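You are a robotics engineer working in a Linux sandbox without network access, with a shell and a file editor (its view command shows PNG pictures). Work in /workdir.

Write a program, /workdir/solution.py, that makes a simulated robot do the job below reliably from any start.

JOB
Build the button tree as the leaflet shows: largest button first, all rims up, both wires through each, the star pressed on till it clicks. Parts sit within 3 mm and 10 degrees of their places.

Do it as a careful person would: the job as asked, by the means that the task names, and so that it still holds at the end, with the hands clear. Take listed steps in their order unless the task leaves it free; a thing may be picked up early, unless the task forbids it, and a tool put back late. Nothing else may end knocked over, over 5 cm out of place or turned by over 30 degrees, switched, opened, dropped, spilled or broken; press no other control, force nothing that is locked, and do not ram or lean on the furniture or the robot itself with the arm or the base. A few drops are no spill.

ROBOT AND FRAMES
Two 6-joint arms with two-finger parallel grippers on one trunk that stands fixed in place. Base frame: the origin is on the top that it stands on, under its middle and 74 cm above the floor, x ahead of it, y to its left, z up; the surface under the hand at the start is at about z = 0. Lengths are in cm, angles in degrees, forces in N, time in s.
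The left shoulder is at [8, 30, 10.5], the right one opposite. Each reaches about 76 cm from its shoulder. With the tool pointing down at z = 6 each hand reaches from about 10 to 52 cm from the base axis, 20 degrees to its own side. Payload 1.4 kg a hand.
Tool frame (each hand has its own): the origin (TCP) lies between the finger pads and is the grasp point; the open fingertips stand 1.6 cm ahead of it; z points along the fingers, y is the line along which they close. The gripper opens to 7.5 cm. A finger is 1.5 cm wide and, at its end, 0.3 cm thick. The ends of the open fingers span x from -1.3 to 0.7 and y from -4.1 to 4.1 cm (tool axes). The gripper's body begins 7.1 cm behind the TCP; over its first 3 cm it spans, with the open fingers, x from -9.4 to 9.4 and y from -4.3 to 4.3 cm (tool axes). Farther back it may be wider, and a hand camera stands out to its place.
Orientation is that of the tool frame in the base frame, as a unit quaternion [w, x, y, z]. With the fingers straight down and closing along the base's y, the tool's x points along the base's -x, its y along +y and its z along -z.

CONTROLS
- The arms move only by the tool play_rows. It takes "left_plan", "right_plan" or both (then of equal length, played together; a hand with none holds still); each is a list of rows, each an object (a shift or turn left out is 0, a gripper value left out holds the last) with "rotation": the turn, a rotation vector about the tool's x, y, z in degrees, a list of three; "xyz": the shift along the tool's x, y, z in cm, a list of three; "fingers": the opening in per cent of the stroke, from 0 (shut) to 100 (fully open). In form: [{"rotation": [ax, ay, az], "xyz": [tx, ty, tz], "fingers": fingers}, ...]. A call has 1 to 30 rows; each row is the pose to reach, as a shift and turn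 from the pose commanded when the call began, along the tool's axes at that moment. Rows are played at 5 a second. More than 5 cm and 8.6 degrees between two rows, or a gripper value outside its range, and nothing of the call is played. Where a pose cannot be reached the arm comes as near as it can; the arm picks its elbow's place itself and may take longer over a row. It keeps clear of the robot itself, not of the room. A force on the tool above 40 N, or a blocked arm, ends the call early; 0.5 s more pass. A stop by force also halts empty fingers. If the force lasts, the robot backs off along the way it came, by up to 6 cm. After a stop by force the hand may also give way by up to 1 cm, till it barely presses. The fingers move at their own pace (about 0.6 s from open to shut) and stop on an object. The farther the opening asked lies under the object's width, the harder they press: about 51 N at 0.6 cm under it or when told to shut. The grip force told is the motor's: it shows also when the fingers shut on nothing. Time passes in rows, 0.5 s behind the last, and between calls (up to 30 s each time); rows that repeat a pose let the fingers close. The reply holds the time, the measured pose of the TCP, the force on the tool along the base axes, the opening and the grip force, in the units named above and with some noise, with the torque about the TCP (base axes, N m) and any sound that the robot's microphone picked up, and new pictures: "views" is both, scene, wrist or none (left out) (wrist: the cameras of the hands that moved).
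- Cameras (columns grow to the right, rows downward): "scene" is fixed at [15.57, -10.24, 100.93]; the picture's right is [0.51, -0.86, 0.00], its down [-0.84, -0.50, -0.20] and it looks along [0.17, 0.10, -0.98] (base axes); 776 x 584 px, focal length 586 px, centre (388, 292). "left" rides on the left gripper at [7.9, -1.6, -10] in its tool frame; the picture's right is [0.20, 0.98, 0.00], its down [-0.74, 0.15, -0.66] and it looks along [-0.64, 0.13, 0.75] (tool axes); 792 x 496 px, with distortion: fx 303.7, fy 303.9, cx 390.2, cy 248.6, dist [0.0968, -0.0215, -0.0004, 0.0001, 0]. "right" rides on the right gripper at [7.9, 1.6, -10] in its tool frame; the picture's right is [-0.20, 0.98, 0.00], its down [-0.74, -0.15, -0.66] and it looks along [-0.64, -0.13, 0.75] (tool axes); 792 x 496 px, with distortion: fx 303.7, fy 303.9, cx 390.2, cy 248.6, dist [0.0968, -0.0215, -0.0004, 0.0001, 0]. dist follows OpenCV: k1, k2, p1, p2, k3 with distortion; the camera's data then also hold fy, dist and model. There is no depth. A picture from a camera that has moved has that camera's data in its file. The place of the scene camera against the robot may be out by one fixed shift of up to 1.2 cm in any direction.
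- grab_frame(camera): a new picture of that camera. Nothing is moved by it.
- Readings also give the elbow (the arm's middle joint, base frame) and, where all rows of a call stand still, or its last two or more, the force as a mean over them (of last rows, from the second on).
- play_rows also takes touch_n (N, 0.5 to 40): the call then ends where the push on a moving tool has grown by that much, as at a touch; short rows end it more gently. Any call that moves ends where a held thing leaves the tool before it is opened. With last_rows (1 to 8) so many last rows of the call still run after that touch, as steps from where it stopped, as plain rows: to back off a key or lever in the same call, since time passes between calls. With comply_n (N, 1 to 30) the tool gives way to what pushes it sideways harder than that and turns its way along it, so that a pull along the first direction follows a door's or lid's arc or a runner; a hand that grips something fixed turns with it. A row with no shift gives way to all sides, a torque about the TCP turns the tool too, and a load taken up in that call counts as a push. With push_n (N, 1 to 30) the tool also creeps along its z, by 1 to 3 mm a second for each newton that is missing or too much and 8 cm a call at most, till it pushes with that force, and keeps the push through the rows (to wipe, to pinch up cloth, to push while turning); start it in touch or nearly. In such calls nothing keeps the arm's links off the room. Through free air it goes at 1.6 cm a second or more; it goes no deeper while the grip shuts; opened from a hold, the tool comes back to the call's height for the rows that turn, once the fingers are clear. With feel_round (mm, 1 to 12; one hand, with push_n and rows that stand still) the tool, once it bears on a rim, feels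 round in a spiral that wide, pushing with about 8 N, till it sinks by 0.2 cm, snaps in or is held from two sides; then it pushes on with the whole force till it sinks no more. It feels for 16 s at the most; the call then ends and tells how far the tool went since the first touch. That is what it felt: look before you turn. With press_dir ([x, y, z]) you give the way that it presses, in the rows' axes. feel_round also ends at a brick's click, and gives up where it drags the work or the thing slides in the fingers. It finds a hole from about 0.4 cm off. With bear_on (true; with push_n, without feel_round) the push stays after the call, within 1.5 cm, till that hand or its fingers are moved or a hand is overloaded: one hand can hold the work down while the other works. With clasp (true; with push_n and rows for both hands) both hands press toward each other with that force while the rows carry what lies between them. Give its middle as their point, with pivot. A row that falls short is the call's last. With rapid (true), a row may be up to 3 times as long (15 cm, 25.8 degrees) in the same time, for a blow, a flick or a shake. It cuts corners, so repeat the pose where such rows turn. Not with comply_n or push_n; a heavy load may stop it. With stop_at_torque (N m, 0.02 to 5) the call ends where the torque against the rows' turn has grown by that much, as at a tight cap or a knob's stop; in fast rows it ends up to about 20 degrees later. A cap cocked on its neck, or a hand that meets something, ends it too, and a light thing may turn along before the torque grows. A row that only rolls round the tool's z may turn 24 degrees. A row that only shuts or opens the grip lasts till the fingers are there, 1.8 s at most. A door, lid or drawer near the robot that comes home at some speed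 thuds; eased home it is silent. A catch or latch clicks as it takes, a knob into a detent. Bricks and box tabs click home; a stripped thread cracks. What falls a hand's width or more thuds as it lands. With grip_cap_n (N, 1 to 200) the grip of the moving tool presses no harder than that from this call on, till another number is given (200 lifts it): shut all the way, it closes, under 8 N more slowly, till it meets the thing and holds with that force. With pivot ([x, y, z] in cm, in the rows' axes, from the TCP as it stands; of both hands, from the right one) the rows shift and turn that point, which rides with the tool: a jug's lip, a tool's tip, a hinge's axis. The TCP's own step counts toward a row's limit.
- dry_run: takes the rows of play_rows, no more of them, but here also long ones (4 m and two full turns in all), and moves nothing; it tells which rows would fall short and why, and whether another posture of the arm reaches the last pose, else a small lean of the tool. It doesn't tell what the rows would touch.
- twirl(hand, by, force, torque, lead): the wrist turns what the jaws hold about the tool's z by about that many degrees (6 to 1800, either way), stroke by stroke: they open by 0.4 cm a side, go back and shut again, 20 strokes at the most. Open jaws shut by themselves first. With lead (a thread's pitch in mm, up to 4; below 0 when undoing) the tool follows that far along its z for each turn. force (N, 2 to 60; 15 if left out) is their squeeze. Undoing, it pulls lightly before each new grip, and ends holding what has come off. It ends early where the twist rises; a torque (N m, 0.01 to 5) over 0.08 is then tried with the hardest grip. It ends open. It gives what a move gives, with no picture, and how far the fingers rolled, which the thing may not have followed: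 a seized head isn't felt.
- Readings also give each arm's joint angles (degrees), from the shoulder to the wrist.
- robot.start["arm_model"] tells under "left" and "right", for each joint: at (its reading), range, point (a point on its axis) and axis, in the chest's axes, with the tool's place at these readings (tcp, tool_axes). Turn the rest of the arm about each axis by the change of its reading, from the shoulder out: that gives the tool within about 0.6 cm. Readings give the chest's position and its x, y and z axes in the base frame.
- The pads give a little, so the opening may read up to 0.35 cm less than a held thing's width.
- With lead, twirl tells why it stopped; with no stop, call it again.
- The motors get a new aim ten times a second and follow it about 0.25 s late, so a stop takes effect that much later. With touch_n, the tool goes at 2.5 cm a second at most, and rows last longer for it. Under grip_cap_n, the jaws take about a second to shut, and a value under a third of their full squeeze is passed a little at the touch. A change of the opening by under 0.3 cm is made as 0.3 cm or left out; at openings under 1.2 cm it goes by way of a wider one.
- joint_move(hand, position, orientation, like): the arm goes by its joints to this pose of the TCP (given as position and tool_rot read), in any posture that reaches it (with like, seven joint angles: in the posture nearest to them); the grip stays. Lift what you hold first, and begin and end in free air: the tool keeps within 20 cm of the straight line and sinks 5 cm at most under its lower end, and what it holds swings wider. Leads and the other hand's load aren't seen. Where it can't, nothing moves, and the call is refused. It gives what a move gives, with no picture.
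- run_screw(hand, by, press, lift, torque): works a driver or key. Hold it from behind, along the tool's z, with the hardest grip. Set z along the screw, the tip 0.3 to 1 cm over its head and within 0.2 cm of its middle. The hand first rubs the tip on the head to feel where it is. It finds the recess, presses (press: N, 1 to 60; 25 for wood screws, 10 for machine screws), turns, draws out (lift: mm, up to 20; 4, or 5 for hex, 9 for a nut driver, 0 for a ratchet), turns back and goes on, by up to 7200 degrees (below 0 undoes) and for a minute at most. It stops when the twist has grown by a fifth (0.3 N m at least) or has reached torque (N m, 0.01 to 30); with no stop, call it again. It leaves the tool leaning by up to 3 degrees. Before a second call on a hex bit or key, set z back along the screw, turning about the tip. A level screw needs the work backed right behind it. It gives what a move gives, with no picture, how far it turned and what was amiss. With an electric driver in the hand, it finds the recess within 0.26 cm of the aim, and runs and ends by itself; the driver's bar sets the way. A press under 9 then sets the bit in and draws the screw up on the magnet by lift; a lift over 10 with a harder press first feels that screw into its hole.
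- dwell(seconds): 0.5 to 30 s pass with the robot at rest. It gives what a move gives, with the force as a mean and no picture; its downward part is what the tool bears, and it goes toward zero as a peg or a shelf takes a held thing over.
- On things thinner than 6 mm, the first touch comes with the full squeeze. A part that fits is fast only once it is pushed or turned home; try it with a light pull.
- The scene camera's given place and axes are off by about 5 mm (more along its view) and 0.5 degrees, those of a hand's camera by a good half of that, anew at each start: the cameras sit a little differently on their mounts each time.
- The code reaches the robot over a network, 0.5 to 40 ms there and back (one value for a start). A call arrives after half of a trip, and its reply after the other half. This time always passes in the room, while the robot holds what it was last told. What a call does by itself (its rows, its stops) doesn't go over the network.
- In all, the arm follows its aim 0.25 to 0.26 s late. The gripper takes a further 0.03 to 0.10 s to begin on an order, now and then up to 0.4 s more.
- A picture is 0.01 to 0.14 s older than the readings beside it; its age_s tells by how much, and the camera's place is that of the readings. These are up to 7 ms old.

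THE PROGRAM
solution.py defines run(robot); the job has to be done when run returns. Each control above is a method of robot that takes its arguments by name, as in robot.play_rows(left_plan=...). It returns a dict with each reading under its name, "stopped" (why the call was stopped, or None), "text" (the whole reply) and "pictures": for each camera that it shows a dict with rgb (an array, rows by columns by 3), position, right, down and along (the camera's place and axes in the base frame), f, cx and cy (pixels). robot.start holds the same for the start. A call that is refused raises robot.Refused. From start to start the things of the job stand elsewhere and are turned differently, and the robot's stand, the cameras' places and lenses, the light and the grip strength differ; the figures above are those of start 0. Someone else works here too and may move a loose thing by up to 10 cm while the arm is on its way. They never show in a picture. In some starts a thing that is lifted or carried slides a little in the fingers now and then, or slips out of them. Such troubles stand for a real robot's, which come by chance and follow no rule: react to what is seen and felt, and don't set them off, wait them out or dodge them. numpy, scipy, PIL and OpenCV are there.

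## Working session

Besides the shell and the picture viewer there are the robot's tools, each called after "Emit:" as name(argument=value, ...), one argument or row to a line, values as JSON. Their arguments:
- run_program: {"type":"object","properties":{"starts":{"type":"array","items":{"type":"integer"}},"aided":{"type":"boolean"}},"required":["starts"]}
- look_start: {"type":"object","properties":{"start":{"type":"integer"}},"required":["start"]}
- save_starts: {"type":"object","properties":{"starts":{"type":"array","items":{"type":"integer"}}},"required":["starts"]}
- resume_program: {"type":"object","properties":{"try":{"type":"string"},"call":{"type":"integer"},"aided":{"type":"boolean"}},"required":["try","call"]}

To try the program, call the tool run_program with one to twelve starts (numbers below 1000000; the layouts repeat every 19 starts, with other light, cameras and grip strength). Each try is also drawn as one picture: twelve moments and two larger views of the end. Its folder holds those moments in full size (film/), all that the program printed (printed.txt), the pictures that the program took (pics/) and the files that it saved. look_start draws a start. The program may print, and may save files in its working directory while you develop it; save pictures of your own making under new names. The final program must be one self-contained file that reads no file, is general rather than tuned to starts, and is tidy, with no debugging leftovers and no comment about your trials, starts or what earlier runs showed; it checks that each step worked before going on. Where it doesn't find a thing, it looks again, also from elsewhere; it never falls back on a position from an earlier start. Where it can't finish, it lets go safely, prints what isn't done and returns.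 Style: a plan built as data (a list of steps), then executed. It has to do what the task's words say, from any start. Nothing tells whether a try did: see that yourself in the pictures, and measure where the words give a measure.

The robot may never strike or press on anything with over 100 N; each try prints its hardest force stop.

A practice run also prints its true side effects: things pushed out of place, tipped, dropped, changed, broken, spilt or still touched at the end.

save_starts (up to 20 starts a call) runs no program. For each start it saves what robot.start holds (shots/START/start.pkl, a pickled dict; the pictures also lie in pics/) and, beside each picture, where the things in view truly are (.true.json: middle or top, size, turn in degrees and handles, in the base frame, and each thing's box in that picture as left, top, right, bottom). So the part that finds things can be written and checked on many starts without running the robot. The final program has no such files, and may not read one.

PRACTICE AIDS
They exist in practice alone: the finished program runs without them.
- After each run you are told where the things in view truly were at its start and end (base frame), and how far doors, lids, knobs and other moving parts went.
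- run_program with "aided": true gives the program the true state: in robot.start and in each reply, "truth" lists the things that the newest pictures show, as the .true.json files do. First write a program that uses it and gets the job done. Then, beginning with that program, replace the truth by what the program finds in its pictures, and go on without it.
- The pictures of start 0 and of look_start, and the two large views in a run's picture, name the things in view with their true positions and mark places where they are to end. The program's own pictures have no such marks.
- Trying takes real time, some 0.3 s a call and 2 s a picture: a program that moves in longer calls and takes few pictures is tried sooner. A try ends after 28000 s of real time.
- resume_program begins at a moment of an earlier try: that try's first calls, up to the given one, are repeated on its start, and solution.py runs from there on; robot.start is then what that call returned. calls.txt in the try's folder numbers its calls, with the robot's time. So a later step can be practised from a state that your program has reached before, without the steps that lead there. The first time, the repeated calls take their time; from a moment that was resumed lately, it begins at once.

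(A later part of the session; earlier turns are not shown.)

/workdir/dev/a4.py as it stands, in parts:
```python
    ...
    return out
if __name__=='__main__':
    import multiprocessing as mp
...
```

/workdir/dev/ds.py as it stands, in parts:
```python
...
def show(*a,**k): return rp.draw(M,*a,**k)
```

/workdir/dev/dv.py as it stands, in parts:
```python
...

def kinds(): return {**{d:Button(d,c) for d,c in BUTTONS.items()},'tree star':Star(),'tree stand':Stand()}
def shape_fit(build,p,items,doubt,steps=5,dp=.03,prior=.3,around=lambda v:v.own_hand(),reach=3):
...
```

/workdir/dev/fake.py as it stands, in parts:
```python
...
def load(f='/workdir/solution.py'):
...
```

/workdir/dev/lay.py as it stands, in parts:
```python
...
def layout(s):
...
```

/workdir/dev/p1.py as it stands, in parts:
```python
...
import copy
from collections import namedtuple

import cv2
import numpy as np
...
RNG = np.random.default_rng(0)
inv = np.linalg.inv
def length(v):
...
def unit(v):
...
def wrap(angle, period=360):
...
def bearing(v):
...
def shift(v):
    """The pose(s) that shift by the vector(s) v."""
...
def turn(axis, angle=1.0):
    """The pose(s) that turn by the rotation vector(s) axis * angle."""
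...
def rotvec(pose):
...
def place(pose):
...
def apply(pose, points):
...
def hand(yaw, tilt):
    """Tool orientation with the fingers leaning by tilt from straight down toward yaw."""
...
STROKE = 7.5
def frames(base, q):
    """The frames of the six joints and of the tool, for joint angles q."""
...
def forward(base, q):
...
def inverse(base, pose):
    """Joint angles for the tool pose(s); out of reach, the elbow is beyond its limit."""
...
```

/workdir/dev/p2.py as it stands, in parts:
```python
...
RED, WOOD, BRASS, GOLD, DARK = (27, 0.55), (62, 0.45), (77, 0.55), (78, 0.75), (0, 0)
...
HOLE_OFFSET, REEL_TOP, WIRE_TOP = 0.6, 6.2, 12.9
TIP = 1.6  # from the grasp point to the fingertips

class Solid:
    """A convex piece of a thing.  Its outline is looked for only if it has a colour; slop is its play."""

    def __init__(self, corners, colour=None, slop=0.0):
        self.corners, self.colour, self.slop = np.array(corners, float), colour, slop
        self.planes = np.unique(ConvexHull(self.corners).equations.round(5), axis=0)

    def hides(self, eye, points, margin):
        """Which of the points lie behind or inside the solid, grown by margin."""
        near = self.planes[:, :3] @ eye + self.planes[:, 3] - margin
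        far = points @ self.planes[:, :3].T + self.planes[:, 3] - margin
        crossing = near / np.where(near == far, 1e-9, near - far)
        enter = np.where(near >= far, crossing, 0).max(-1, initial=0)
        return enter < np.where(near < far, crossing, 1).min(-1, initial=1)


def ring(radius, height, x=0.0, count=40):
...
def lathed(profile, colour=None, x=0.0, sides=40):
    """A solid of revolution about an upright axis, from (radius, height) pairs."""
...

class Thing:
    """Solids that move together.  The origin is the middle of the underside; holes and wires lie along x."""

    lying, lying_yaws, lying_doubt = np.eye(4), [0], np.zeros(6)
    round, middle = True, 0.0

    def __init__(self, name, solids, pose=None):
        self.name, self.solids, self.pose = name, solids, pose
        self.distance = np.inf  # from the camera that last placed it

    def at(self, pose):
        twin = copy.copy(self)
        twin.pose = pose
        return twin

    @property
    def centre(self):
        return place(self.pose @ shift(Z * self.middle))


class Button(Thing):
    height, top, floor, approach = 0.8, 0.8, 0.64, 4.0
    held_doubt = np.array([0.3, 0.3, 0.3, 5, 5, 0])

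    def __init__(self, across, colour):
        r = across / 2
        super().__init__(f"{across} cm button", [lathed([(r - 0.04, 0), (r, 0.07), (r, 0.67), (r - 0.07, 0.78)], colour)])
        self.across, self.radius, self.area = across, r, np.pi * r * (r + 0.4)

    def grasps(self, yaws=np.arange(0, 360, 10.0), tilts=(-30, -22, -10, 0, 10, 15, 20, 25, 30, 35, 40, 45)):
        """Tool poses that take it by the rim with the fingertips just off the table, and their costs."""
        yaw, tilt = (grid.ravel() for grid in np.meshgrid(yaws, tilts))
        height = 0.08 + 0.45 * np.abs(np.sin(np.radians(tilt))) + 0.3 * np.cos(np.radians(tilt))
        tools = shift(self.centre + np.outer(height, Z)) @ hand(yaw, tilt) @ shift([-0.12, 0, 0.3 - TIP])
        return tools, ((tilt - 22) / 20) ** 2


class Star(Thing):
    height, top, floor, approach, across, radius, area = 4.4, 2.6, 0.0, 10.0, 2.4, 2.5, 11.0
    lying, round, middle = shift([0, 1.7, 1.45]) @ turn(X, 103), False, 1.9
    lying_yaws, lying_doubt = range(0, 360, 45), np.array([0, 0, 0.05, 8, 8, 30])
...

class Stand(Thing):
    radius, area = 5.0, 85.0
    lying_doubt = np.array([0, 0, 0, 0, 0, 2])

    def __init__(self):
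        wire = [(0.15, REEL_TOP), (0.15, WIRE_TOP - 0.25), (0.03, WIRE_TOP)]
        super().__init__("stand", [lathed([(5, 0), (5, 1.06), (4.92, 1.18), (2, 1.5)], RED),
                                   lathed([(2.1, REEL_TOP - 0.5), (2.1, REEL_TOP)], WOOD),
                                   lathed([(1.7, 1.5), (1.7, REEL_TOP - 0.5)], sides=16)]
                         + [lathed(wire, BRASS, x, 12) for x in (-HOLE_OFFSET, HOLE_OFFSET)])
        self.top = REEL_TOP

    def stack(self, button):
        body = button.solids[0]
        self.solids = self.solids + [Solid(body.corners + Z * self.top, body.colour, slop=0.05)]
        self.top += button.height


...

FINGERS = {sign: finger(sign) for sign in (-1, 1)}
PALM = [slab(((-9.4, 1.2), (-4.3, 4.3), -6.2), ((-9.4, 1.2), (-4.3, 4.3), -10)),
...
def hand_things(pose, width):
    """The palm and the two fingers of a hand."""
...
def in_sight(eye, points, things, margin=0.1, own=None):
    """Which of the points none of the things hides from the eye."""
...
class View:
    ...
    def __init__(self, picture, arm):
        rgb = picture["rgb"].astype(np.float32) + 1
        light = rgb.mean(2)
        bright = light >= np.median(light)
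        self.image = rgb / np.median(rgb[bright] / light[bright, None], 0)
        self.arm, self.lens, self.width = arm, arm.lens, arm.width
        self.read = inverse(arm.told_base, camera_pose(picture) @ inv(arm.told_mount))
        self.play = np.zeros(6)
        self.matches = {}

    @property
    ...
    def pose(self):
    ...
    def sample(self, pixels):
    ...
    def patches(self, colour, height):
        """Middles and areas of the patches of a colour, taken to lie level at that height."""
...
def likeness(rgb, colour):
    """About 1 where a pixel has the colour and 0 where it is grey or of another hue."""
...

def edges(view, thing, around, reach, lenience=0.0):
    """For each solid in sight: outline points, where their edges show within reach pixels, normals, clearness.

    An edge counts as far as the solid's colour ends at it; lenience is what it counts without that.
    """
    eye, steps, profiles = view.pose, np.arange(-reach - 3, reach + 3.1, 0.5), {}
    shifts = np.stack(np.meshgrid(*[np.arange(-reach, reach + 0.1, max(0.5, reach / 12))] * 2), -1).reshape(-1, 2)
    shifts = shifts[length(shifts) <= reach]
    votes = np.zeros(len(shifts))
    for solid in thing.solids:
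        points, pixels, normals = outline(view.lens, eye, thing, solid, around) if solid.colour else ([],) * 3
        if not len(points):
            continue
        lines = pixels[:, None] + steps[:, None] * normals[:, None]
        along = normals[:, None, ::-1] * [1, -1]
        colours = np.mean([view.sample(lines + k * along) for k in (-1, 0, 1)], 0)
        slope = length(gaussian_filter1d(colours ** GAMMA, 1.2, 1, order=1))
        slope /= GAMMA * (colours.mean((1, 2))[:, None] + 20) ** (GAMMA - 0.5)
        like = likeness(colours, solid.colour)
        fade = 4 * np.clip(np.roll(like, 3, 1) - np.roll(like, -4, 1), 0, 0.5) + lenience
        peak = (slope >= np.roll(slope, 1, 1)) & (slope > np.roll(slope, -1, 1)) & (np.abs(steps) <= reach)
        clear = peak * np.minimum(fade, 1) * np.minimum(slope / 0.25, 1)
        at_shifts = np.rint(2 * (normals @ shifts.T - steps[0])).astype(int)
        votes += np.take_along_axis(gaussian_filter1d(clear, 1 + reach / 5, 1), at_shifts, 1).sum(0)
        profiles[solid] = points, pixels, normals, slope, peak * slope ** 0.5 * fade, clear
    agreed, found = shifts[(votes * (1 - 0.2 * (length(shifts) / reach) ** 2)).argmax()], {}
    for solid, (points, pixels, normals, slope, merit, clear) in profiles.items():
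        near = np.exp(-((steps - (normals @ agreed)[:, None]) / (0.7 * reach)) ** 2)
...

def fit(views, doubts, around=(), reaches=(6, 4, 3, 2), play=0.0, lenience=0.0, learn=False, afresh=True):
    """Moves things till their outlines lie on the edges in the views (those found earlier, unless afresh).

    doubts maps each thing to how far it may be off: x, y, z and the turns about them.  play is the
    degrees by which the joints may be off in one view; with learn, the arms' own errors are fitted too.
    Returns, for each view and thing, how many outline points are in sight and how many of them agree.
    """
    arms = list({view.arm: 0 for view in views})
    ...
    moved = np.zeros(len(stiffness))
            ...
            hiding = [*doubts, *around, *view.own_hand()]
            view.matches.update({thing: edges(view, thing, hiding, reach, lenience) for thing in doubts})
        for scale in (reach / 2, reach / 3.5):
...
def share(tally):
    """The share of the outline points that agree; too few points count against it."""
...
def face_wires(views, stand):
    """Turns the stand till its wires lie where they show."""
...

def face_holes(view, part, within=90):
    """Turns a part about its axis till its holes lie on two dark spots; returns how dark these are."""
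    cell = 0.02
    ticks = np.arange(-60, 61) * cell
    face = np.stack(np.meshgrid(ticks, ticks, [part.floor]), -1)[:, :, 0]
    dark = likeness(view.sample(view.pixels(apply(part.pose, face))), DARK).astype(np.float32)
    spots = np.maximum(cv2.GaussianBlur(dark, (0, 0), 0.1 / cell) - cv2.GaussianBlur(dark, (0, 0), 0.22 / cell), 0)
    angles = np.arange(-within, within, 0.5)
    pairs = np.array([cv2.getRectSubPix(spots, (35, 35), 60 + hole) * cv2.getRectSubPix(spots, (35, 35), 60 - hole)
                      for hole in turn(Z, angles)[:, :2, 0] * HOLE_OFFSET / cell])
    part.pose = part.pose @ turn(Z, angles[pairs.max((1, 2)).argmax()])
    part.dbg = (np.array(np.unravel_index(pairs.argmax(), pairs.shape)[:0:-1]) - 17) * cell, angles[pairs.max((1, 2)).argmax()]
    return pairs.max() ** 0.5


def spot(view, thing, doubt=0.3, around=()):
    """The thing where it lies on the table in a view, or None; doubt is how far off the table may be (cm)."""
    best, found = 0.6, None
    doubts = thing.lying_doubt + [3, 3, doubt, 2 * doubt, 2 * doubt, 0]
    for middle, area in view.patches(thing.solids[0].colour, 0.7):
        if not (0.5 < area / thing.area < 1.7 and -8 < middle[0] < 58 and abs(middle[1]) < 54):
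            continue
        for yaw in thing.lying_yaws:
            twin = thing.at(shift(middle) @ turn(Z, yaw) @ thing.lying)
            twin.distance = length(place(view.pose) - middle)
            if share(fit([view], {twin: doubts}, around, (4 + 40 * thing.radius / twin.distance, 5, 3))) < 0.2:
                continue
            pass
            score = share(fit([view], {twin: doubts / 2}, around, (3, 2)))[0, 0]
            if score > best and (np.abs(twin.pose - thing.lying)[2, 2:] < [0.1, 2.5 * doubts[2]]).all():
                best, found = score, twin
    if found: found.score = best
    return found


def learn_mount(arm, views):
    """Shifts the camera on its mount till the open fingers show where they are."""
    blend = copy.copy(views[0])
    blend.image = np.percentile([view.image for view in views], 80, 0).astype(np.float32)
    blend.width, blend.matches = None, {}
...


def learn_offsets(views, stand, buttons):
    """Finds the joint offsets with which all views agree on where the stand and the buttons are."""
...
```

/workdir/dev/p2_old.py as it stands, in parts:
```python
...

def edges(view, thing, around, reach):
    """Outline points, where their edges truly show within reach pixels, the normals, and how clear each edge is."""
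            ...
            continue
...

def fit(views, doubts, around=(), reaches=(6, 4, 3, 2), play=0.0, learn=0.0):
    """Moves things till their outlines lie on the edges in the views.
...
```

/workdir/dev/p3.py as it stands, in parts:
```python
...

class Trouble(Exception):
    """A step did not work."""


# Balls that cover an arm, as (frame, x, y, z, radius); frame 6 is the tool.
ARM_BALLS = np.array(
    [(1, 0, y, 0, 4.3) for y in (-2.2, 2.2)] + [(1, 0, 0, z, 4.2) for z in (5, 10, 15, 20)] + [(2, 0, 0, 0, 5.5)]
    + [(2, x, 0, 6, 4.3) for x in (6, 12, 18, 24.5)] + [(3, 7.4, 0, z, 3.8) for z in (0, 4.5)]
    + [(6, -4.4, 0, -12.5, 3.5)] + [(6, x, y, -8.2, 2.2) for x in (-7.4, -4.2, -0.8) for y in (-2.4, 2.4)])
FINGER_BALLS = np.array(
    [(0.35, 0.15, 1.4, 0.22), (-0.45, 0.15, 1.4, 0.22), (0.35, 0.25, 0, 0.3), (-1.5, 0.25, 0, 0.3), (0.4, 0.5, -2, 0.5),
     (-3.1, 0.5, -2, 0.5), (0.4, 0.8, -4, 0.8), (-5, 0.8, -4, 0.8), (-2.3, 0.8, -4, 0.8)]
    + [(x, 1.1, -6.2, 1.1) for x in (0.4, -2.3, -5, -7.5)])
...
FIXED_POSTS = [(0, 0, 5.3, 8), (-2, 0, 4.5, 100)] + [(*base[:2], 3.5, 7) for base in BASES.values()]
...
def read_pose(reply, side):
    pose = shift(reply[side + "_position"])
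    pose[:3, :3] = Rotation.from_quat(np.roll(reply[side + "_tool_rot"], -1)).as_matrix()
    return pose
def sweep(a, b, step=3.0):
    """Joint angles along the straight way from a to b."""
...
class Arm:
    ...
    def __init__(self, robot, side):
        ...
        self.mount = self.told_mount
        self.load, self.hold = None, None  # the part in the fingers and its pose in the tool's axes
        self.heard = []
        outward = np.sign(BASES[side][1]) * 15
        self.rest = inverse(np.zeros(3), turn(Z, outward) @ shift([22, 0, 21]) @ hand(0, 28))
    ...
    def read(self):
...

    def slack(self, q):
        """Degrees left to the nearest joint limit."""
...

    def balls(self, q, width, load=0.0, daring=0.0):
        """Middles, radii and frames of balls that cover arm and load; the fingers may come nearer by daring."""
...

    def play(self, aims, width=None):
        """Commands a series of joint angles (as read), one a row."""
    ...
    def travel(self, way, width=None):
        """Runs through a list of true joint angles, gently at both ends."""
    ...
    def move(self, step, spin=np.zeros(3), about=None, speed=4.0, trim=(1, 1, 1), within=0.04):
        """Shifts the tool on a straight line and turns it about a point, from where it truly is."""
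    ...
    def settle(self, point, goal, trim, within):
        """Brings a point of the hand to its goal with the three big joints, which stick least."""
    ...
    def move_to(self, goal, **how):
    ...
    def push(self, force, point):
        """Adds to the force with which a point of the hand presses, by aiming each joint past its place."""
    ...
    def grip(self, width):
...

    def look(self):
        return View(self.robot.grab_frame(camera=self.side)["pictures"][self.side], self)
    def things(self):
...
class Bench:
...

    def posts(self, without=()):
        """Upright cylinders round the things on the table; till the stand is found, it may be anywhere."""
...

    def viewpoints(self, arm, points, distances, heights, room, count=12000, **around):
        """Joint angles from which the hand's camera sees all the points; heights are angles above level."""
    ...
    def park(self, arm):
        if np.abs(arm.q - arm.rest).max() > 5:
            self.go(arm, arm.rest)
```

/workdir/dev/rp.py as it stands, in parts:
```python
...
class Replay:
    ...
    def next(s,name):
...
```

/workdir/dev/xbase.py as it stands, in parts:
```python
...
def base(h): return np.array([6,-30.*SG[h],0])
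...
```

```bash
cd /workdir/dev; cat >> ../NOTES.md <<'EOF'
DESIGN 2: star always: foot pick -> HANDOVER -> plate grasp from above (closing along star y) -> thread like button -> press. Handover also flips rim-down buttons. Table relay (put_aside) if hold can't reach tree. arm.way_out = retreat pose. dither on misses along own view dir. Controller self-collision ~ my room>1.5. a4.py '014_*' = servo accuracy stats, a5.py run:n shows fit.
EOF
python3 - <<'EOF'
s=open('p2.py').read()
a=s.index('class Thing:'); b=s.index('class Stand(')
s=s[:a]+'''class Thing:
    """Solids that move together.  The origin is the middle of the underside; holes and wires lie along x."""

    rests, rest_doubt = [np.eye(4)], np.zeros(6)  # the poses in which it may lie on the table
    middle = 0.0

    def __init__(self, name, solids, pose=None):
        self.name, self.solids, self.pose = name, solids, pose
        self.distance = np.inf  # from the camera that last placed it

    def at(self, pose):
        twin = copy.copy(self)
        twin.pose = pose
        return twin

    @property
    def centre(self):
        return place(self.pose @ shift(Z * self.middle))

    @property
    def upright(self):
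        return self.pose[2, 2] > 0.7


def grid(*values):
    return (axis.ravel().astype(float) for axis in np.meshgrid(*values))


class Button(Thing):
    """A hold is a part's pose in the axes of the tool that holds it."""

    height, top, middle, floor = 0.8, 0.8, 0.4, 0.64
    held_doubt = np.array([0.3, 0.3, 0.3, 5, 5, 0])
    over = shift(Z * height) @ turn(X, 180)

    def __init__(self, across, colour):
        r = across / 2
        super().__init__(f"{across} cm button", [lathed([(r - 0.04, 0), (r, 0.07), (r, 0.67), (r - 0.07, 0.78)], colour)])
        self.radius, self.area = r, np.pi * r * (r + 0.4)

    def span(self, hold):
        return 2 * self.radius

    def top_holds(self):
        """Holds by the rim with the fingertips just short of the underside, and their costs."""
        yaw, tilt = grid(range(0, 360, 10), [-30, -22, -10, 0, 10, 15, 20, 25, 30, 35, 40, 45])
        height = 0.08 + 0.45 * np.abs(np.sin(np.radians(tilt))) + 0.3 * np.cos(np.radians(tilt))
        return inv(shift(np.outer(height, Z)) @ hand(yaw, tilt) @ shift([-0.12, 0, 0.3 - TIP])), ((tilt - 22) / 20) ** 2

    def grasps(self):
        """Tool poses that take it from where it lies, the holds that they give, and their costs."""
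        holds, costs = self.top_holds()
        holds = holds if self.upright else holds @ self.over
        return self.pose @ inv(holds), holds, costs


class Star(Thing):
    height, top, middle, radius, area = 4.4, 4.4, 1.9, 2.5, 11.0
    rests = turn(Z, range(0, 360, 45)) @ shift([0, 1.7, 1.45]) @ turn(X, 103)
    rest_doubt = np.array([0, 0, 0.05, 8, 8, 30])
    held_doubt = np.array([0.3, 0.3, 0.3, 6, 6, 6])

    def __init__(self):
        point = np.array([(x, y, z) for x, z in [(0, 0), (0.54, 0.74), (0, 1.87), (-0.54, 0.74)] for y in (-0.35, 0.35)])
        points = [Solid(apply(shift(Z * 2.55) @ turn(Y, 72 * k), point), GOLD) for k in range(5)]
        super().__init__("star", [lathed([(1.2, 0), (1.2, 1.3)], GOLD)] + points)

    def span(self, hold):
        return 0.7 if from_above(hold) else 2.4

    def top_holds(self):
        """Holds by its two faces, and their costs."""
        yaw, tilt = grid([0, 180], range(0, 46, 5))
        return inv(shift(Z * 1.95) @ hand(yaw, tilt) @ shift(-Z * TIP)), ((tilt - 18) / 20) ** 2

    def grasps(self):
        """On its side it is taken by the foot, which lines up with the fingers as they shut."""
        if self.upright:
            holds, costs = self.top_holds()
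            return self.pose @ inv(holds), holds, costs
        back, askew, tilt = grid([0, 180], [-24, -12, 0, 12, 24], range(-32, 41, 6))
        away = np.where(back, -tilt, tilt)  # how far the hand leans away from the star's points
        tools, lined_up = (shift(place(self.pose @ shift(Z * 0.7))) @ hand(bearing(self.pose[:3, 2]) + back + off, tilt)
                           @ shift([0.1, 0, 0.65 - TIP]) for off in (askew, 0))
        costs = ((tilt - 12) / 25) ** 2 + (askew / 14) ** 2 + np.where(away < np.where(back, -15, 0), np.inf, 0)
        return tools, inv(lined_up) @ self.pose, costs


def from_above(hold):
    """Whether the hand comes from above when the part is upright."""
    return hold[..., 2, 2] < -0.6


'''+s[b:]
s=s.replace("    lying_doubt = np.array([0, 0, 0, 0, 0, 2])","    rest_doubt = np.array([0, 0, 0, 0, 0, 2])")
s=s.replace("        self.matches = {}\n","        self.matches, self.holes = {}, {}\n        self.lenience = 0.0  # what an edge counts where the thing's colour does not show at it\n")
s=s.replace("def edges(view, thing, around, reach, lenience=0.0):","def edges(view, thing, around, reach):")
s=s.replace('''normals, clearness.

    An edge counts as far as the solid's colour ends at it; lenience is what it counts without that.
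    """''','''normals, clearness."""''')
s=s.replace("0, 0.5) + lenience","0, 0.5) + view.lenience")
s=s.replace("play=0.0, lenience=0.0, learn","play=0.0, learn")
s=s.replace("{thing: edges(view, thing, hiding, reach, lenience) for thing in doubts}","{thing: edges(view, thing, hiding, reach) | view.holes.get(thing, {}) for thing in doubts}")
a=s.index('def face_holes('); b=s.index('def learn_mount(')
s=s[:a]+'''def face_holes(view, part, within=90):
    """Turns a button till its holes lie on two dark spots, and notes in the view where these show."""
    cell, floor = 0.02, part.floor if part.pose[:3, 2] @ (place(view.pose) - part.centre) > 0 else 0
    ticks = np.arange(-60, 61) * cell
    face = np.stack(np.meshgrid(ticks, ticks, [floor]), -1)[:, :, 0]
    dark = likeness(view.sample(view.pixels(apply(part.pose, face))), DARK).astype(np.float32)
    spots = np.maximum(cv2.GaussianBlur(dark, (0, 0), 0.1 / cell) - cv2.GaussianBlur(dark, (0, 0), 0.22 / cell), 0)
    spins = turn(Z, np.arange(-within, within, 0.5))
    pairs = np.array([cv2.getRectSubPix(spots, (35, 35), 60 + hole) * cv2.getRectSubPix(spots, (35, 35), 60 - hole)
                      for hole in spins[:, :2, 0] * HOLE_OFFSET / cell])
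    best, row, column = np.unravel_index(pairs.argmax(), pairs.shape)
    part.dbg = np.array([column - 17, row - 17]) * cell, rotvec(spins[best])[2], pairs.max() ** 0.5
    if pairs.max() > 0.1 ** 2:
        holes = np.repeat([[-HOLE_OFFSET, 0, floor], [HOLE_OFFSET, 0, floor]], 8, 0)
        pixels = view.pixels(apply(part.pose @ shift([(column - 17) * cell, (row - 17) * cell, 0]) @ spins[best], holes))
        view.holes[part] = {HOLE: (holes, pixels, np.tile(ring(1, 0, count=8)[:, :2], (2, 1)), np.ones(16))}
        part.pose = part.pose @ spins[best]


def spot(view, thing, doubt=0.3, around=()):
    """The thing where it lies on the table in a view, or None; doubt is how far off the table may be (cm)."""
    best, found = 0.6, None
    doubts = thing.rest_doubt + [3, 3, doubt, 2 * doubt, 2 * doubt, 0]
    for middle, area in view.patches(thing.solids[0].colour, 0.7):
        if not (0.5 < area / thing.area < 1.7 and -8 < middle[0] < 58 and abs(middle[1]) < 54):
            continue
        for rest in thing.rests:
            twin = thing.at(shift(middle) @ rest)
            twin.distance = length(place(view.pose) - middle)
            if share(fit([view], {twin: doubts}, around, (4 + 40 * thing.radius / twin.distance, 5, 3))) < 0.2:
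                continue
            score = share(fit([view], {twin: doubts / 2}, around, (3, 2)))[0, 0]
            lean, twin.lift = (twin.pose - rest)[2, 2:]
            if score > best and abs(lean) < 0.1 and abs(twin.lift) < 2.5 * doubts[2]:
                best, found = score, twin
    return found


'''+s[b:]
s=s.replace("FINGERS = {sign","HOLE = lathed([(0.2, 0), (0.2, 0.1)], sides=8)\nFINGERS = {sign")
open('p2.py','w').write(s)

s=open('p3.py').read()
s=s.replace('''        self.heard = []
''','''        self.way_out = None  # where the tool has to go first when it is close to things
        self.heard = []
''')
a=s.index('    def balls('); b=s.index('    def play(')
s=s[:a]+'''    def balls(self, q, width=None, daring=0.0):
        """Middles, radii and frames of balls that cover arm and load; with daring, thinner fingers and no load."""
        side, half = self.told_mount[1, 3], (self.width if width is None else width) / 2
        extra = [(6, 8.5, side, -10.8, 1.9), (6, 4.5, side / 2, -12.3, 1.2), (6, 1, 0, -13.5, 1.2)]
        extra += [(6, x, sign * (y + half), z, r - daring) for x, y, z, r in FINGER_BALLS for sign in (-1, 1)]
        if self.load and not daring:
            extra.append((6, *self.load.at(self.hold).centre, self.load.radius))
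        table = np.vstack([ARM_BALLS, extra])
        link = table[:, 0].astype(int)
        chain = frames(self.base, q)[..., link, :, :]
        return np.einsum("...ij,...j->...i", chain[..., :3, :3], table[:, 1:4]) + place(chain), table[:, 4], link

'''+s[b:]
s=s.replace('''    def look(self):''','''    def leave(self):
        """Backs straight out of a tight place."""
        if self.way_out is not None:
            step, self.way_out = self.way_out - place(self.pose), None
            self.move(step, within=1)

    def holds(self):
        """Whether the fingers are as far apart as the load is wide."""
        return self.load is not None and abs(self.width - self.load.span(self.hold) + 0.17) < 0.3

    def look(self):''')
a=s.index('    def posts('); b=s.index('    def viewpoints(')
s=s[:a]+'''    def lying(self):
        """The parts that are neither on the tree nor in a hand."""
        return [part for part in self.loose if all(arm.load is not part for arm in self.arms)]

    def posts(self, without=()):
        """Upright cylinders round the things on the table; till the stand is found, it may be anywhere."""
        if self.stand.pose is None:
            return [(0, 0, 200, self.stand.height)]
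        posts = [(*part.centre[:2], part.radius, 2 * part.centre[2] + 0.4) for part in self.lying()
                 if part.pose is not None and part not in without] + [(*self.stand.centre[:2], 5, 1.5)]
        if self.stand not in without:
            posts += [(*self.stand.centre[:2], 3.5, self.stand.height)]
        return posts

    def clearance(self, arm, q, width=None, others=None, without=(), daring=0.0):
        """How far the arm, at joint angles q, is from all that it must not touch; others are the other arm's balls."""
        middles, radii, link = arm.balls(q, width, daring)
        moving, outer, inner = link > 1, link == 6, link <= 2
        x, y, z = np.moveaxis(middles[..., moving, :], -1, 0)
        # The leaflet leans back, and the boxes stand, a little behind the farthest thing of the job.
        room = [z + 1, 58 - np.abs(y), 0.9 * (self.depth + 3.5 + z / 2 - x), np.maximum(self.depth + 5.5 - x, z - 8.3)]
        for px, py, radius, top in FIXED_POSTS + self.posts(without):
            beside, above = np.hypot(x - px, y - py) - radius, z - top
            room.append(np.where((beside > 0) & (above > 0), np.hypot(beside, above), np.maximum(beside, above)))
        others = [self.other(arm).balls(self.other(arm).q)] if others is None else others
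        return np.min([(np.min(room, 0) - radii[moving]).min(-1),
                       2 * gap((middles[..., outer, :], radii[outer]), (middles[..., inner, :], radii[inner])) + 0.5]
                      + [gap((middles, radii), theirs) for theirs in others], 0)

    def passable(self, arm, corners, ends, wanted):
        """Whether a way keeps the wanted clearance, or as much of it as its two ends allow."""
        q = np.vstack([sweep(a, b) for a, b in zip(corners, corners[1:])])
        if arm.slack(q).min() < min(1.5, *arm.slack(q[[0, -1]])):
            return False
        needed = np.min([np.minimum(wanted, room - 0.3 + length(q - end) / 12) for end, room in ends], 0)
        return (self.clearance(arm, q) >= needed).all()

    def find_way(self, arm, goal):
        """Joint angles at the corners of a free way to the goal, or None."""
        start, other = arm.q, self.other(arm)
        if gap(arm.balls(goal), other.balls(other.q)) < 1:
            return None
        ends = [(q, self.clearance(arm, q)) for q in (start, goal)]
        for wanted in (3.0, 1.8):
            for count, spread in ((0, 0), (1, 12), (1, 25), (2, 20), (2, 35)):
                line = np.linspace(start, goal, count + 2)
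                ways = np.repeat(line[None], 150 if count else 1, 0)
                ways[:, 1:-1] += spread * RNG.normal(size=ways[:, 1:-1].shape)
                if count:
                    ways = ways[(self.clearance(arm, ways[:, 1:-1]) > wanted).all(1)]
                for way in ways[np.argsort(length(np.diff(ways, axis=1)).sum(1))][:40]:
                    if self.passable(arm, way, ends, wanted):
                        return list(way[1:])

    def go(self, arm, goal, width=None):
        """Moves an arm to true joint angles through free space; the other arm makes room if it has to."""
        arm.leave()
        if np.abs(arm.q - goal).max() < 2.5 and (width is None or abs(width - arm.width) < 0.3):
            return
        if width is not None and width > arm.width + 1.9:
            arm.grip(width)
        way = self.find_way(arm, goal)
        if way is None:
            other = self.other(arm)
            other.leave()
            other.travel(self.find_way(other, other.rest) or [other.q])
            way = self.find_way(arm, goal)
        if way is None:
            raise Trouble(f"there is no free way for the {arm.side} arm")
        arm.travel(way, width)

'''+s[b:]
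s=s.replace('''        if np.abs(arm.q - arm.rest).max() > 5:
            self.go(arm, arm.rest)
''','''        self.go(arm, arm.rest)
''')
open('p3.py','w').write(s)
s=open('p2.py').read()
s=s.replace("        self.top = REEL_TOP\n","        self.top, self.height = REEL_TOP, WIRE_TOP  # where the next part will sit, and the highest point\n")
s=s.replace('''    def stack(self, button):
        body = button.solids[0]
        self.solids = self.solids + [Solid(body.corners + Z * self.top, body.colour, slop=0.05)]
        self.top += button.height
''','''    def stack(self, part):
        self.solids = self.solids + [Solid(solid.corners + Z * self.top, solid.colour, 0.05) for solid in part.solids]
        self.top += part.height
        self.height = max(self.height, self.top)
''')
s=s.replace("height, top, middle, floor = 0.8, 0.8, 0.4, 0.64","height, middle, floor = 0.8, 0.4, 0.64").replace("height, top, middle, radius, area = 4.4, 4.4, 1.9, 2.5, 11.0","height, middle, radius, area = 4.4, 1.9, 2.5, 11.0")
open('p2.py','w').write(s)
EOF
cat > p4.py <<'EOF'


# ------------------------------------------------------- looking for things

# Places on the table that the hands' cameras look at, for the left arm; the right arm's are mirrored.
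SURVEY = [(28, 0), (20, 18), (40, 22), (22, -4), (42, 0), (32, 6)]
SEARCH = [(10, 8), (30, 0), (47, 5), (30, 20), (47, 28), (14, 20), (32, 40), (15, 45), (0, 16)]


class Lookout(Bench):
    """Keeps track of where the things are."""

    def __init__(self, robot):
        super().__init__(robot)
        self.stand_views = []

    def view_of(self, arm, spot, earlier=(), height=0.0):
        """A picture of a place on the table, from a posture unlike the earlier ones, or None."""
        self.park(self.other(arm))
        points = np.r_[spot[:2], 0] + np.array([[7, 0, 0], [-7, 0, 0], [0, 7, 0], [0, -7, 0], [0, 0, height]])
        options = self.viewpoints(arm, points, (24, 40), (30, 70), 4.5)
        if not len(options):
            return None
        earlier = [view.q for view in earlier if view.arm is arm]
        merit = length(options[:, None] - earlier).min(1) if earlier else -length(options - arm.q)
        self.go(arm, options[merit.argmax()], STROKE)
        return arm.look()

    def notice(self, view):
        """Takes over the places of the things in a view, unless they are known from a nearer one."""
        self.notice_stand(view)
        seen = {part: twin for part in self.lying() if (twin := spot(view, part))}
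        for part, twin in seen.items():
            # A button of the wrong size fits only above or below the table.
            if any(length(rival.centre - twin.centre) < 2 and abs(rival.lift) < abs(twin.lift) for rival in seen.values()):
                continue
            if part.pose is not None and length(part.centre - twin.centre) < 1 and twin.distance > max(part.distance, 22):
                continue
            for rival in self.lying():
                if rival.pose is not None and length(rival.centre - twin.centre) < 2:
                    rival.pose = None
            if isinstance(part, Button):
                face_holes(view, twin)
            part.pose, part.distance = shift(-Z * twin.lift) @ twin.pose, twin.distance
            if twin.distance < 35:
                self.depth = max(self.depth, part.centre[0])

    def notice_stand(self, view):
        twin = spot(view, self.stand)
        if twin:
            if self.stand.pose is None or length(twin.centre - self.stand.centre) > 1.5:
                self.stand.pose, self.stand_views = shift(twin.centre * [1, 1, 0]), []
            if len(self.stand_views) < 12:
                self.stand_views.append(view)
            self.depth = max(self.depth, twin.centre[0])

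    def survey(self):
        """Looks over the table with both hands, learns the arms' errors and finds the things."""
        views = []
        for _ in range(2):
            for arm in self.arms:
                for x, y in SURVEY:
                    views += filter(None, [self.view_of(arm, (x, y * np.sign(arm.base[1])), views)])
                learn_mount(arm, [view for view in views if view.arm is arm])
            shared, tally = learn_offsets(views, self.stand, self.loose[:-1])
            agreeing = (share(tally) > 0.45).sum(1)
            if all(sum(n > 1 for n, view in zip(agreeing, views) if view.arm is arm) >= 4 for arm in self.arms):
                break
        else:
            raise Trouble("the cameras' views do not agree")
        self.depth = max([self.depth] + [thing.centre[0] for thing in shared])
        for view in views:
            self.notice(view)

    def search(self, thing):
        """Looks about for a thing whose place is not known, first round where it was last."""
        spots = [(arm, np.array([x, y * np.sign(arm.base[1]), 0])) for arm in self.arms for x, y in SEARCH]
        if thing.lost_at is not None:
            near = thing.lost_at * [1, 1, 0]
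            arms = sorted(self.arms, key=lambda arm: abs(length(near - arm.base) - 32))
            spots = [(arm, near) for arm in arms] + sorted(spots, key=lambda spot: length(spot[1] - near))
        views = []
        for arm, middle in spots * 2:
            if thing.pose is None and not arm.load and (view := self.view_of(arm, middle, views)):
                views.append(view)
                self.notice(view)
        if thing.pose is None:
            raise Trouble(f"the {thing.name} is not to be seen")

    def pin_stand(self):
        """Finds the stand and the line of its wires, which takes views from several sides."""
        stand = self.stand
        self.search(stand)
        for arm in [arm for arm in self.arms for _ in range(2) if not arm.load] * 3:
            if len(self.stand_views) < 4 and (view := self.view_of(arm, stand.centre, self.stand_views, WIRE_TOP)):
                self.notice_stand(view)
        views = self.stand_views
        if len(views) < 2:
            raise stand.lost()
        fit(views, {stand: [1, 1, 0, 0, 0, 0]}, reaches=(8, 5, 3), play=0.2)
        face_wires(views, stand)
        fit(views, {stand: [1, 1, 0, 0, 0, 3]}, reaches=(3, 2), play=0.1)


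# ---------------------------------------------------------------- planning

Grasp = namedtuple("Grasp", "cost arm tool hold")
HOVER = 4.5  # how far from a part a hand stops to look
ABOVE = 4.0  # how far over the wires a part is brought


def opening(part, hold):
    return min(part.span(hold) + 1.8, STROKE)


def raised(pose, *heights):
    """The pose(s) at several heights, along a new last axis."""
    return shift(np.outer(heights, Z)) @ pose[..., None, :, :]


def strain(spare, room):
    """The cost of a posture with so many degrees to spare and so much room."""
    cost = (7 / np.maximum(spare, 0.1)) ** 2 + (1.2 / np.maximum(room - 1, 0.1)) ** 2
    return np.where((spare > 2.5) & (room > 1.5), cost, np.inf)


class Planner(Lookout):
    """Chooses hands, grasps and postures."""

    def __init__(self, robot):
        super().__init__(robot)
        self.failed = []  # tool poses with which a part could not be taken

    def effort(self, arm, tools, width, wanted, without):
        """The cost of each column of tool poses; infinite if it is out of reach, too tight or not wanted."""
        q, other = inverse(arm.base, tools), self.other(arm)
        spare, room = arm.slack(q).min(1), np.zeros(len(q))
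        wanted = wanted & (spare > 2.5)
        if wanted.any():
            room[wanted] = self.clearance(arm, q[wanted], width, [other.balls(other.rest)], without, 1.0).min(1)
        return strain(spare, room)

    def table_effort(self, arm, part, tools, hold, wanted=True):
        return self.effort(arm, raised(tools, 0, HOVER), opening(part, hold), wanted, [part])

    def seats(self):
        return self.stand.pose @ shift(Z * self.stand.top) @ turn(Z, [0, 180])

    def column(self, tools):
        """The tool pose(s) at the seat, at the wires' ends and over them."""
        rise = WIRE_TOP - self.stand.top
        return raised(tools, 0, rise, rise + ABOVE)

    def tree_effort(self, arm, part, holds, wanted=True):
        """The cost of threading with each hold, for the two ways round in which the part fits."""
        return np.array([self.effort(arm, self.column(seat @ inv(holds)), opening(part, holds[0]), wanted, [part, self.stand])
                         for seat in self.seats()])

    def onward_effort(self, arm, part, holds, wanted=True):
        """The cost of getting a held part to the tree: at once, or by way of the other hand."""
        if from_above(holds).all():
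            return self.tree_effort(arm, part, holds, wanted).min(0)
        next_holds, costs = part.top_holds()
        return np.full(len(holds), (costs + self.tree_effort(self.other(arm), part, next_holds).min(0)).min())

    def best_grasp(self, part, pose, near=None):
        """The cheapest grasp for a part that lies at pose; one that leads no further costs 30 more."""
        tools, holds, costs = part.at(pose).grasps()
        for tool in self.failed:
            costs = costs + 6 * (length(place(tools) - place(tool)) < 3) * (length(rotvec(inv(tool) @ tools)) < 20)
        grasps = []
        for arm in self.arms:
            total = costs + self.table_effort(arm, part, tools, holds[0], costs < np.inf)
            total += np.minimum(self.onward_effort(arm, part, holds, total < np.inf), 30)
            if near:
                total += 3 * (arm is not near.arm) + np.minimum(length(rotvec(inv(near.tool) @ tools)) / 10, 2)
            grasps.append(Grasp(total.min(), arm, tools[total.argmin()], holds[total.argmin()]))
        return min(grasps, key=lambda grasp: grasp.cost)

    def resting_place(self, arm):
        """A free place on the table where the held part can be put down and taken up again in a better way."""
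        part = arm.load
        spots = RNG.uniform([12, -34, 0], [self.depth - 2, 34, 0], (3000, 3))
        for x, y, radius, top in FIXED_POSTS + self.posts():
            spots = spots[length(spots[:, :2] - [x, y]) > radius + part.radius + min(2 + top / 2, 7)]
        rest = np.eye(4) if from_above(arm.hold) else shift(-part.at(arm.found).centre * [1, 1, 0]) @ arm.found
        poses = shift(spots[:400]) @ turn(Z, RNG.uniform(0, 360, len(spots[:400]))) @ rest
        costs = self.table_effort(arm, part, poses @ inv(arm.hold), arm.hold) + length(place(poses) - place(arm.pose)) / 20
        options = RNG.permutation(np.flatnonzero(costs < np.inf))[:25]
        if not len(options):
            raise Trouble(f"there is no place to put the {part.name} down")
        return poses[min(options, key=lambda k: costs[k] + self.best_grasp(part, poses[k]).cost)]

    def meeting(self, giver, count=40000):
        """The giver's tool pose and the other hand's grasp for passing a part from hand to hand."""
        part, taker = giver.load, self.other(giver)
        holds, costs = part.top_holds()
        costs = costs + np.minimum(self.tree_effort(taker, part, holds).min(0), 30)
        pick = RNG.integers(len(holds), size=count)
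        poses = shift(RNG.uniform([14, -22, 10], [self.depth, 22, 28], (count, 3)))
        poses[:, :3, :3] = Rotation.random(count, RNG).as_matrix()
        steps = shift(np.outer([0, -HOVER - 1], Z))
        giving, taking = (inverse(arm.base, (poses @ inv(hold))[:, None] @ steps)
                          for arm, hold in ((giver, giver.hold), (taker, holds[pick])))
        spare = np.minimum(giver.slack(giving), taker.slack(taking)).min(1)
        good = np.flatnonzero(spare > 8)[:1500]
        giving, taking, poses, pick = giving[good], taking[good], poses[good], pick[good]
        widths = opening(part, giver.hold), opening(part, holds[0])
        room = np.minimum(self.clearance(giver, giving, widths[0], []), self.clearance(taker, taking, widths[1], [])).min(1)
        apart = np.minimum(gap(giver.balls(giving[:, 0], None, 0.01), taker.balls(taking[:, 0], widths[1])),
                           gap(giver.balls(giving[:, 0], widths[0], 0.01), taker.balls(taking[:, 0], part.span(holds[0]))))
        aside = length(place(poses)[:, :2] - self.stand.centre[:2])
        total = (costs[pick] + strain(spare[good] / 2, room - 1.5) + strain(90, 1.3 + 2 * apart)
                 + place(poses)[:, 2] / 10 + np.maximum(14 - aside, 0) / 3)
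        if not (total < np.inf).any():
            raise Trouble(f"the hands cannot pass the {part.name} to each other")
        best = total.argmin()
        self.dbg = total[best], spare[good][best], room[best], apart[best], len(good), (total < np.inf).sum()
        return giving[best, 0], Grasp(total[best], taker, poses[best] @ inv(holds[pick[best]]), holds[pick[best]])

    def watch_post(self, arm, column):
        """Joint angles from which the other hand sees the wires' ends and the held part from the side."""
        part, watcher, tips = arm.load, self.other(arm), self.stand.centre + Z * WIRE_TOP
        points = tips + np.array([[0, 0, 5], [0, 0, -7], [3, 0, 0], [-3, 0, 0], [0, 3, 0], [0, -3, 0]])
        others = [arm.balls(q, opening(part, arm.hold)) for q in inverse(arm.base, column)]
        options = self.viewpoints(watcher, points, (18, 48), (-5, 40), 3.5, others=others)
        if not len(options):
            raise Trouble(f"the {watcher.side} hand cannot watch the wires")
        eyes = place(forward(watcher.base, options) @ watcher.mount)
        along = unit((tips - place(column[1] @ arm.mount)) * [1, 1, 0])
        across = length(np.cross(unit(eyes - tips), along))
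        cost = length(eyes - tips) / np.maximum(across, 0.1) ** 2 + 0.5 * np.abs(eyes[:, 2] - WIRE_TOP - 4)
        edge = part.solids[0].corners[:, 0].max() * along
        shown = tips + np.array([edge + Z * 0.4, -edge + Z * 0.4, 0.6 * along - Z * 0.3, -0.6 * along - Z * 0.3, -Z])
        fingers = hand_things(column[1], part.span(arm.hold))
        return options[min(np.argsort(cost)[:60], key=lambda k: cost[k] - 8 * in_sight(eyes[k], shown, fingers, 0.2).sum())]


# ----------------------------------------------------------------- the job

LENIENCE = 0.4
GUESSES = (0, 0.15, -0.15, 0.3, -0.3)  # after a miss, the holes are sought along the hand's line of sight


class Builder(Planner):
    """Takes, passes, threads and presses the parts."""

    def __init__(self, robot):
        super().__init__(robot)
        self.offered = None  # the part that has last been over the wires

    def holder(self):
        return next((arm for arm in self.arms if arm.load), None)

    def close_in(self, grasp, part, back, around=()):
        """Brings the open fingers round a part, against the direction back, and shuts them."""
        arm, tool = grasp.arm, grasp.tool
        arm.way_out = place(tool) + back * HOVER
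        for distance, reach in ((1.8, 16), (0, 10)):
            view, before = arm.look(), part.centre
            if share(fit([view], {part: [0.4, 0.4, 0.4, 0, 0, 0]}, around, (reach, 6, 3, 2))) < 0.35:
                raise Trouble(f"the {part.name} is not before the fingers")
            tool = shift(part.centre - before) @ tool
            spin = rotvec(tool @ inv(arm.pose)) * bool(distance)
            arm.move(place(tool) + back * distance - place(arm.pose), spin, speed=2.5, trim=(1, 1, 0.5), within=0.08)
        arm.grip(0)
        arm.load, arm.hold, arm.found = part, grasp.hold, part.pose
        if not arm.holds():
            arm.load = None
            arm.grip(opening(part, grasp.hold))
            raise Trouble(f"the fingers do not shut squarely on the {part.name}")

    def take(self, part):
        """Picks a part off the table."""
        grasp = None
        for _ in range(5):
            self.search(part)
            grasp = self.best_grasp(part, part.pose, grasp)
            if grasp.cost == np.inf:
                raise part.lost("lies where no hand can take it")
            arm, hover = grasp.arm, shift(Z * HOVER) @ grasp.tool
            off = inv(hover) @ arm.pose
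            if part.distance < 22 and length(place(off)) < 1.5 and length(rotvec(off)) < 8:
                break
            self.park(self.other(arm))
            self.failed.append(grasp.tool)
            self.go(arm, inverse(arm.base, hover), opening(part, grasp.hold))
            self.failed.pop()
            part.lost()
            self.notice(arm.look())
            self.pin_stand()
        else:
            raise Trouble(f"the {part.name} does not stay in sight")
        self.failed.append(grasp.tool)
        part.distance = np.inf
        self.close_in(grasp, part, Z)
        self.failed.pop()
        arm.leave()

    def feel_load(self, arm, view, around=()):
        """Measures how the part sits in the fingers; returns whether it shows there."""
        part = arm.load
        part.pose = view.tool @ arm.hold
        seen = share(fit([view], {part: part.held_doubt}, around, (20, 10, 5, 3)))[0, 0]
        if isinstance(part, Button):
            face_holes(view, part)
            seen = share(fit([view], {part: part.held_doubt}, around, (3, 2)))[0, 0]
        self.seen = seen
        if seen > 0.35:
            arm.hold = inv(view.tool) @ part.pose
        return seen > 0.35

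    def put_aside(self, arm, drop=0.05):
        """Puts the held part down on a free place."""
        part, goal = arm.load, self.resting_place(arm)
        tool = shift(Z * drop) @ goal @ inv(arm.hold)
        self.go(arm, inverse(arm.base, shift(Z * HOVER) @ tool))
        arm.way_out = place(arm.pose)
        arm.move_to(shift(Z * 1.5) @ tool, within=0.1)
        arm.move(place(tool) - place(arm.pose), speed=2, trim=(1, 1, 0.3), within=0.1)
        arm.load, part.pose, part.distance = None, goal, np.inf
        arm.grip(opening(part, arm.hold))
        arm.leave()

    def hand_over(self, giver):
        """Passes the held part to the other hand, which takes it from above."""
        part = giver.load
        giving, (cost, taker, tool, hold) = self.meeting(giver)
        self.park(taker)
        self.go(giver, giving)
        if not self.feel_load(giver, giver.look()):
            raise Trouble(f"the {part.name} has shifted in the fingers")
        tool = part.pose @ inv(hold)
        self.go(taker, inverse(taker.base, tool @ shift(-Z * (HOVER + 1))), opening(part, hold))
        self.close_in(Grasp(cost, taker, tool, hold), part, -tool[:3, 2], giver.things())
        giver.load, giver.way_out, taker.way_out = None, place(giver.pose @ shift(-Z * (HOVER + 1))), None
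        giver.grip(opening(part, giver.hold))
        giver.leave()

    def fetch(self, part):
        """Gets the part into a hand, in a hold with which it can be threaded."""
        for _ in range(10):
            self.pin_stand()
            arm = self.holder()
            if arm is None:
                self.take(part)
            elif not self.feel_load(arm, arm.look()):
                self.put_aside(arm, 0.5)
            elif self.onward_effort(arm, part, arm.hold[None])[0] == np.inf:
                self.put_aside(arm)
            elif not from_above(arm.hold):
                self.hand_over(arm)
            else:
                return
        raise Trouble(f"no hand gets a good hold on the {part.name}")

    def find_stand(self, view, reaches, around=()):
        """Makes sure that the stand shows where it is expected, and brings its place up to date."""
        view.lenience = LENIENCE
        if share(fit([view], {self.stand: [0.5, 0.5, 0, 0, 0, 0]}, around, reaches, 0.2)) < 0.4:
            raise self.stand.lost()

    def approach(self, part):
        """Sets the free hand to watch, and brings the held part over the wires."""
        arm = self.holder()
        watcher, seat = self.other(arm), self.seats()[self.tree_effort(arm, part, arm.hold[None]).argmin()]
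        column = self.column(seat @ inv(arm.hold))
        post = self.watch_post(arm, column)
        self.go(watcher, post, STROKE)
        self.find_stand(watcher.look(), (16, 8, 4, 2), arm.things())
        self.go(arm, inverse(arm.base, column[2]))
        self.go(watcher, post, STROKE)
        self.offered, arm.way_out = part, place(column[2])
        arm.move_to(shift(Z * 2) @ column[1], within=0.1)

    def measure(self, arm, earlier=()):
        """The held part's way to the wires' ends as a shift and a turn, and both hands' views that tell it."""
        part, stand, hands = arm.load, self.stand, arm.things()
        own, side = views = arm.look(), self.other(arm).look()
        for view, before in zip(views, earlier):
            view.play = before.play
        if not self.feel_load(arm, own, [stand]):
            raise Trouble(f"the {part.name} has shifted in the fingers")
        reaches = (6, 3) if earlier else (16, 8, 4)
        self.find_stand(side, reaches, [part, *hands])
        fit([own], {stand: np.zeros(6)}, [part], (12, 6, 3), 0.3)
        part.pose = own.tool @ arm.hold
        tally = fit(views, {part: part.held_doubt, stand: [0.3, 0.3, 0, 0, 0, 2]}, hands, reaches + (2,), 0.2)
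        self.debug = own, side, tally
        if share(tally.sum(0)).min() < 0.4:
            raise Trouble(f"the {part.name} and the wires do not show clearly")
        arm.hold = inv(own.tool) @ part.pose
        goal = min(self.seats(), key=lambda seat: length(rotvec(seat @ inv(part.pose))))
        return stand.centre + Z * WIRE_TOP - place(part.pose), rotvec(goal @ inv(part.pose)), views

    def shift_load(self, arm, step, spin=np.zeros(3), **how):
        arm.move(step, spin, place(arm.pose @ arm.hold), **how)

    def line_up(self, arm, guess, views):
        """Steers the holes to just over the wires' ends; returns the way that is left and the last views."""
        for tries in range(12):
            way, spin, views = self.measure(arm, views)
            self.trace(arm, way, spin)
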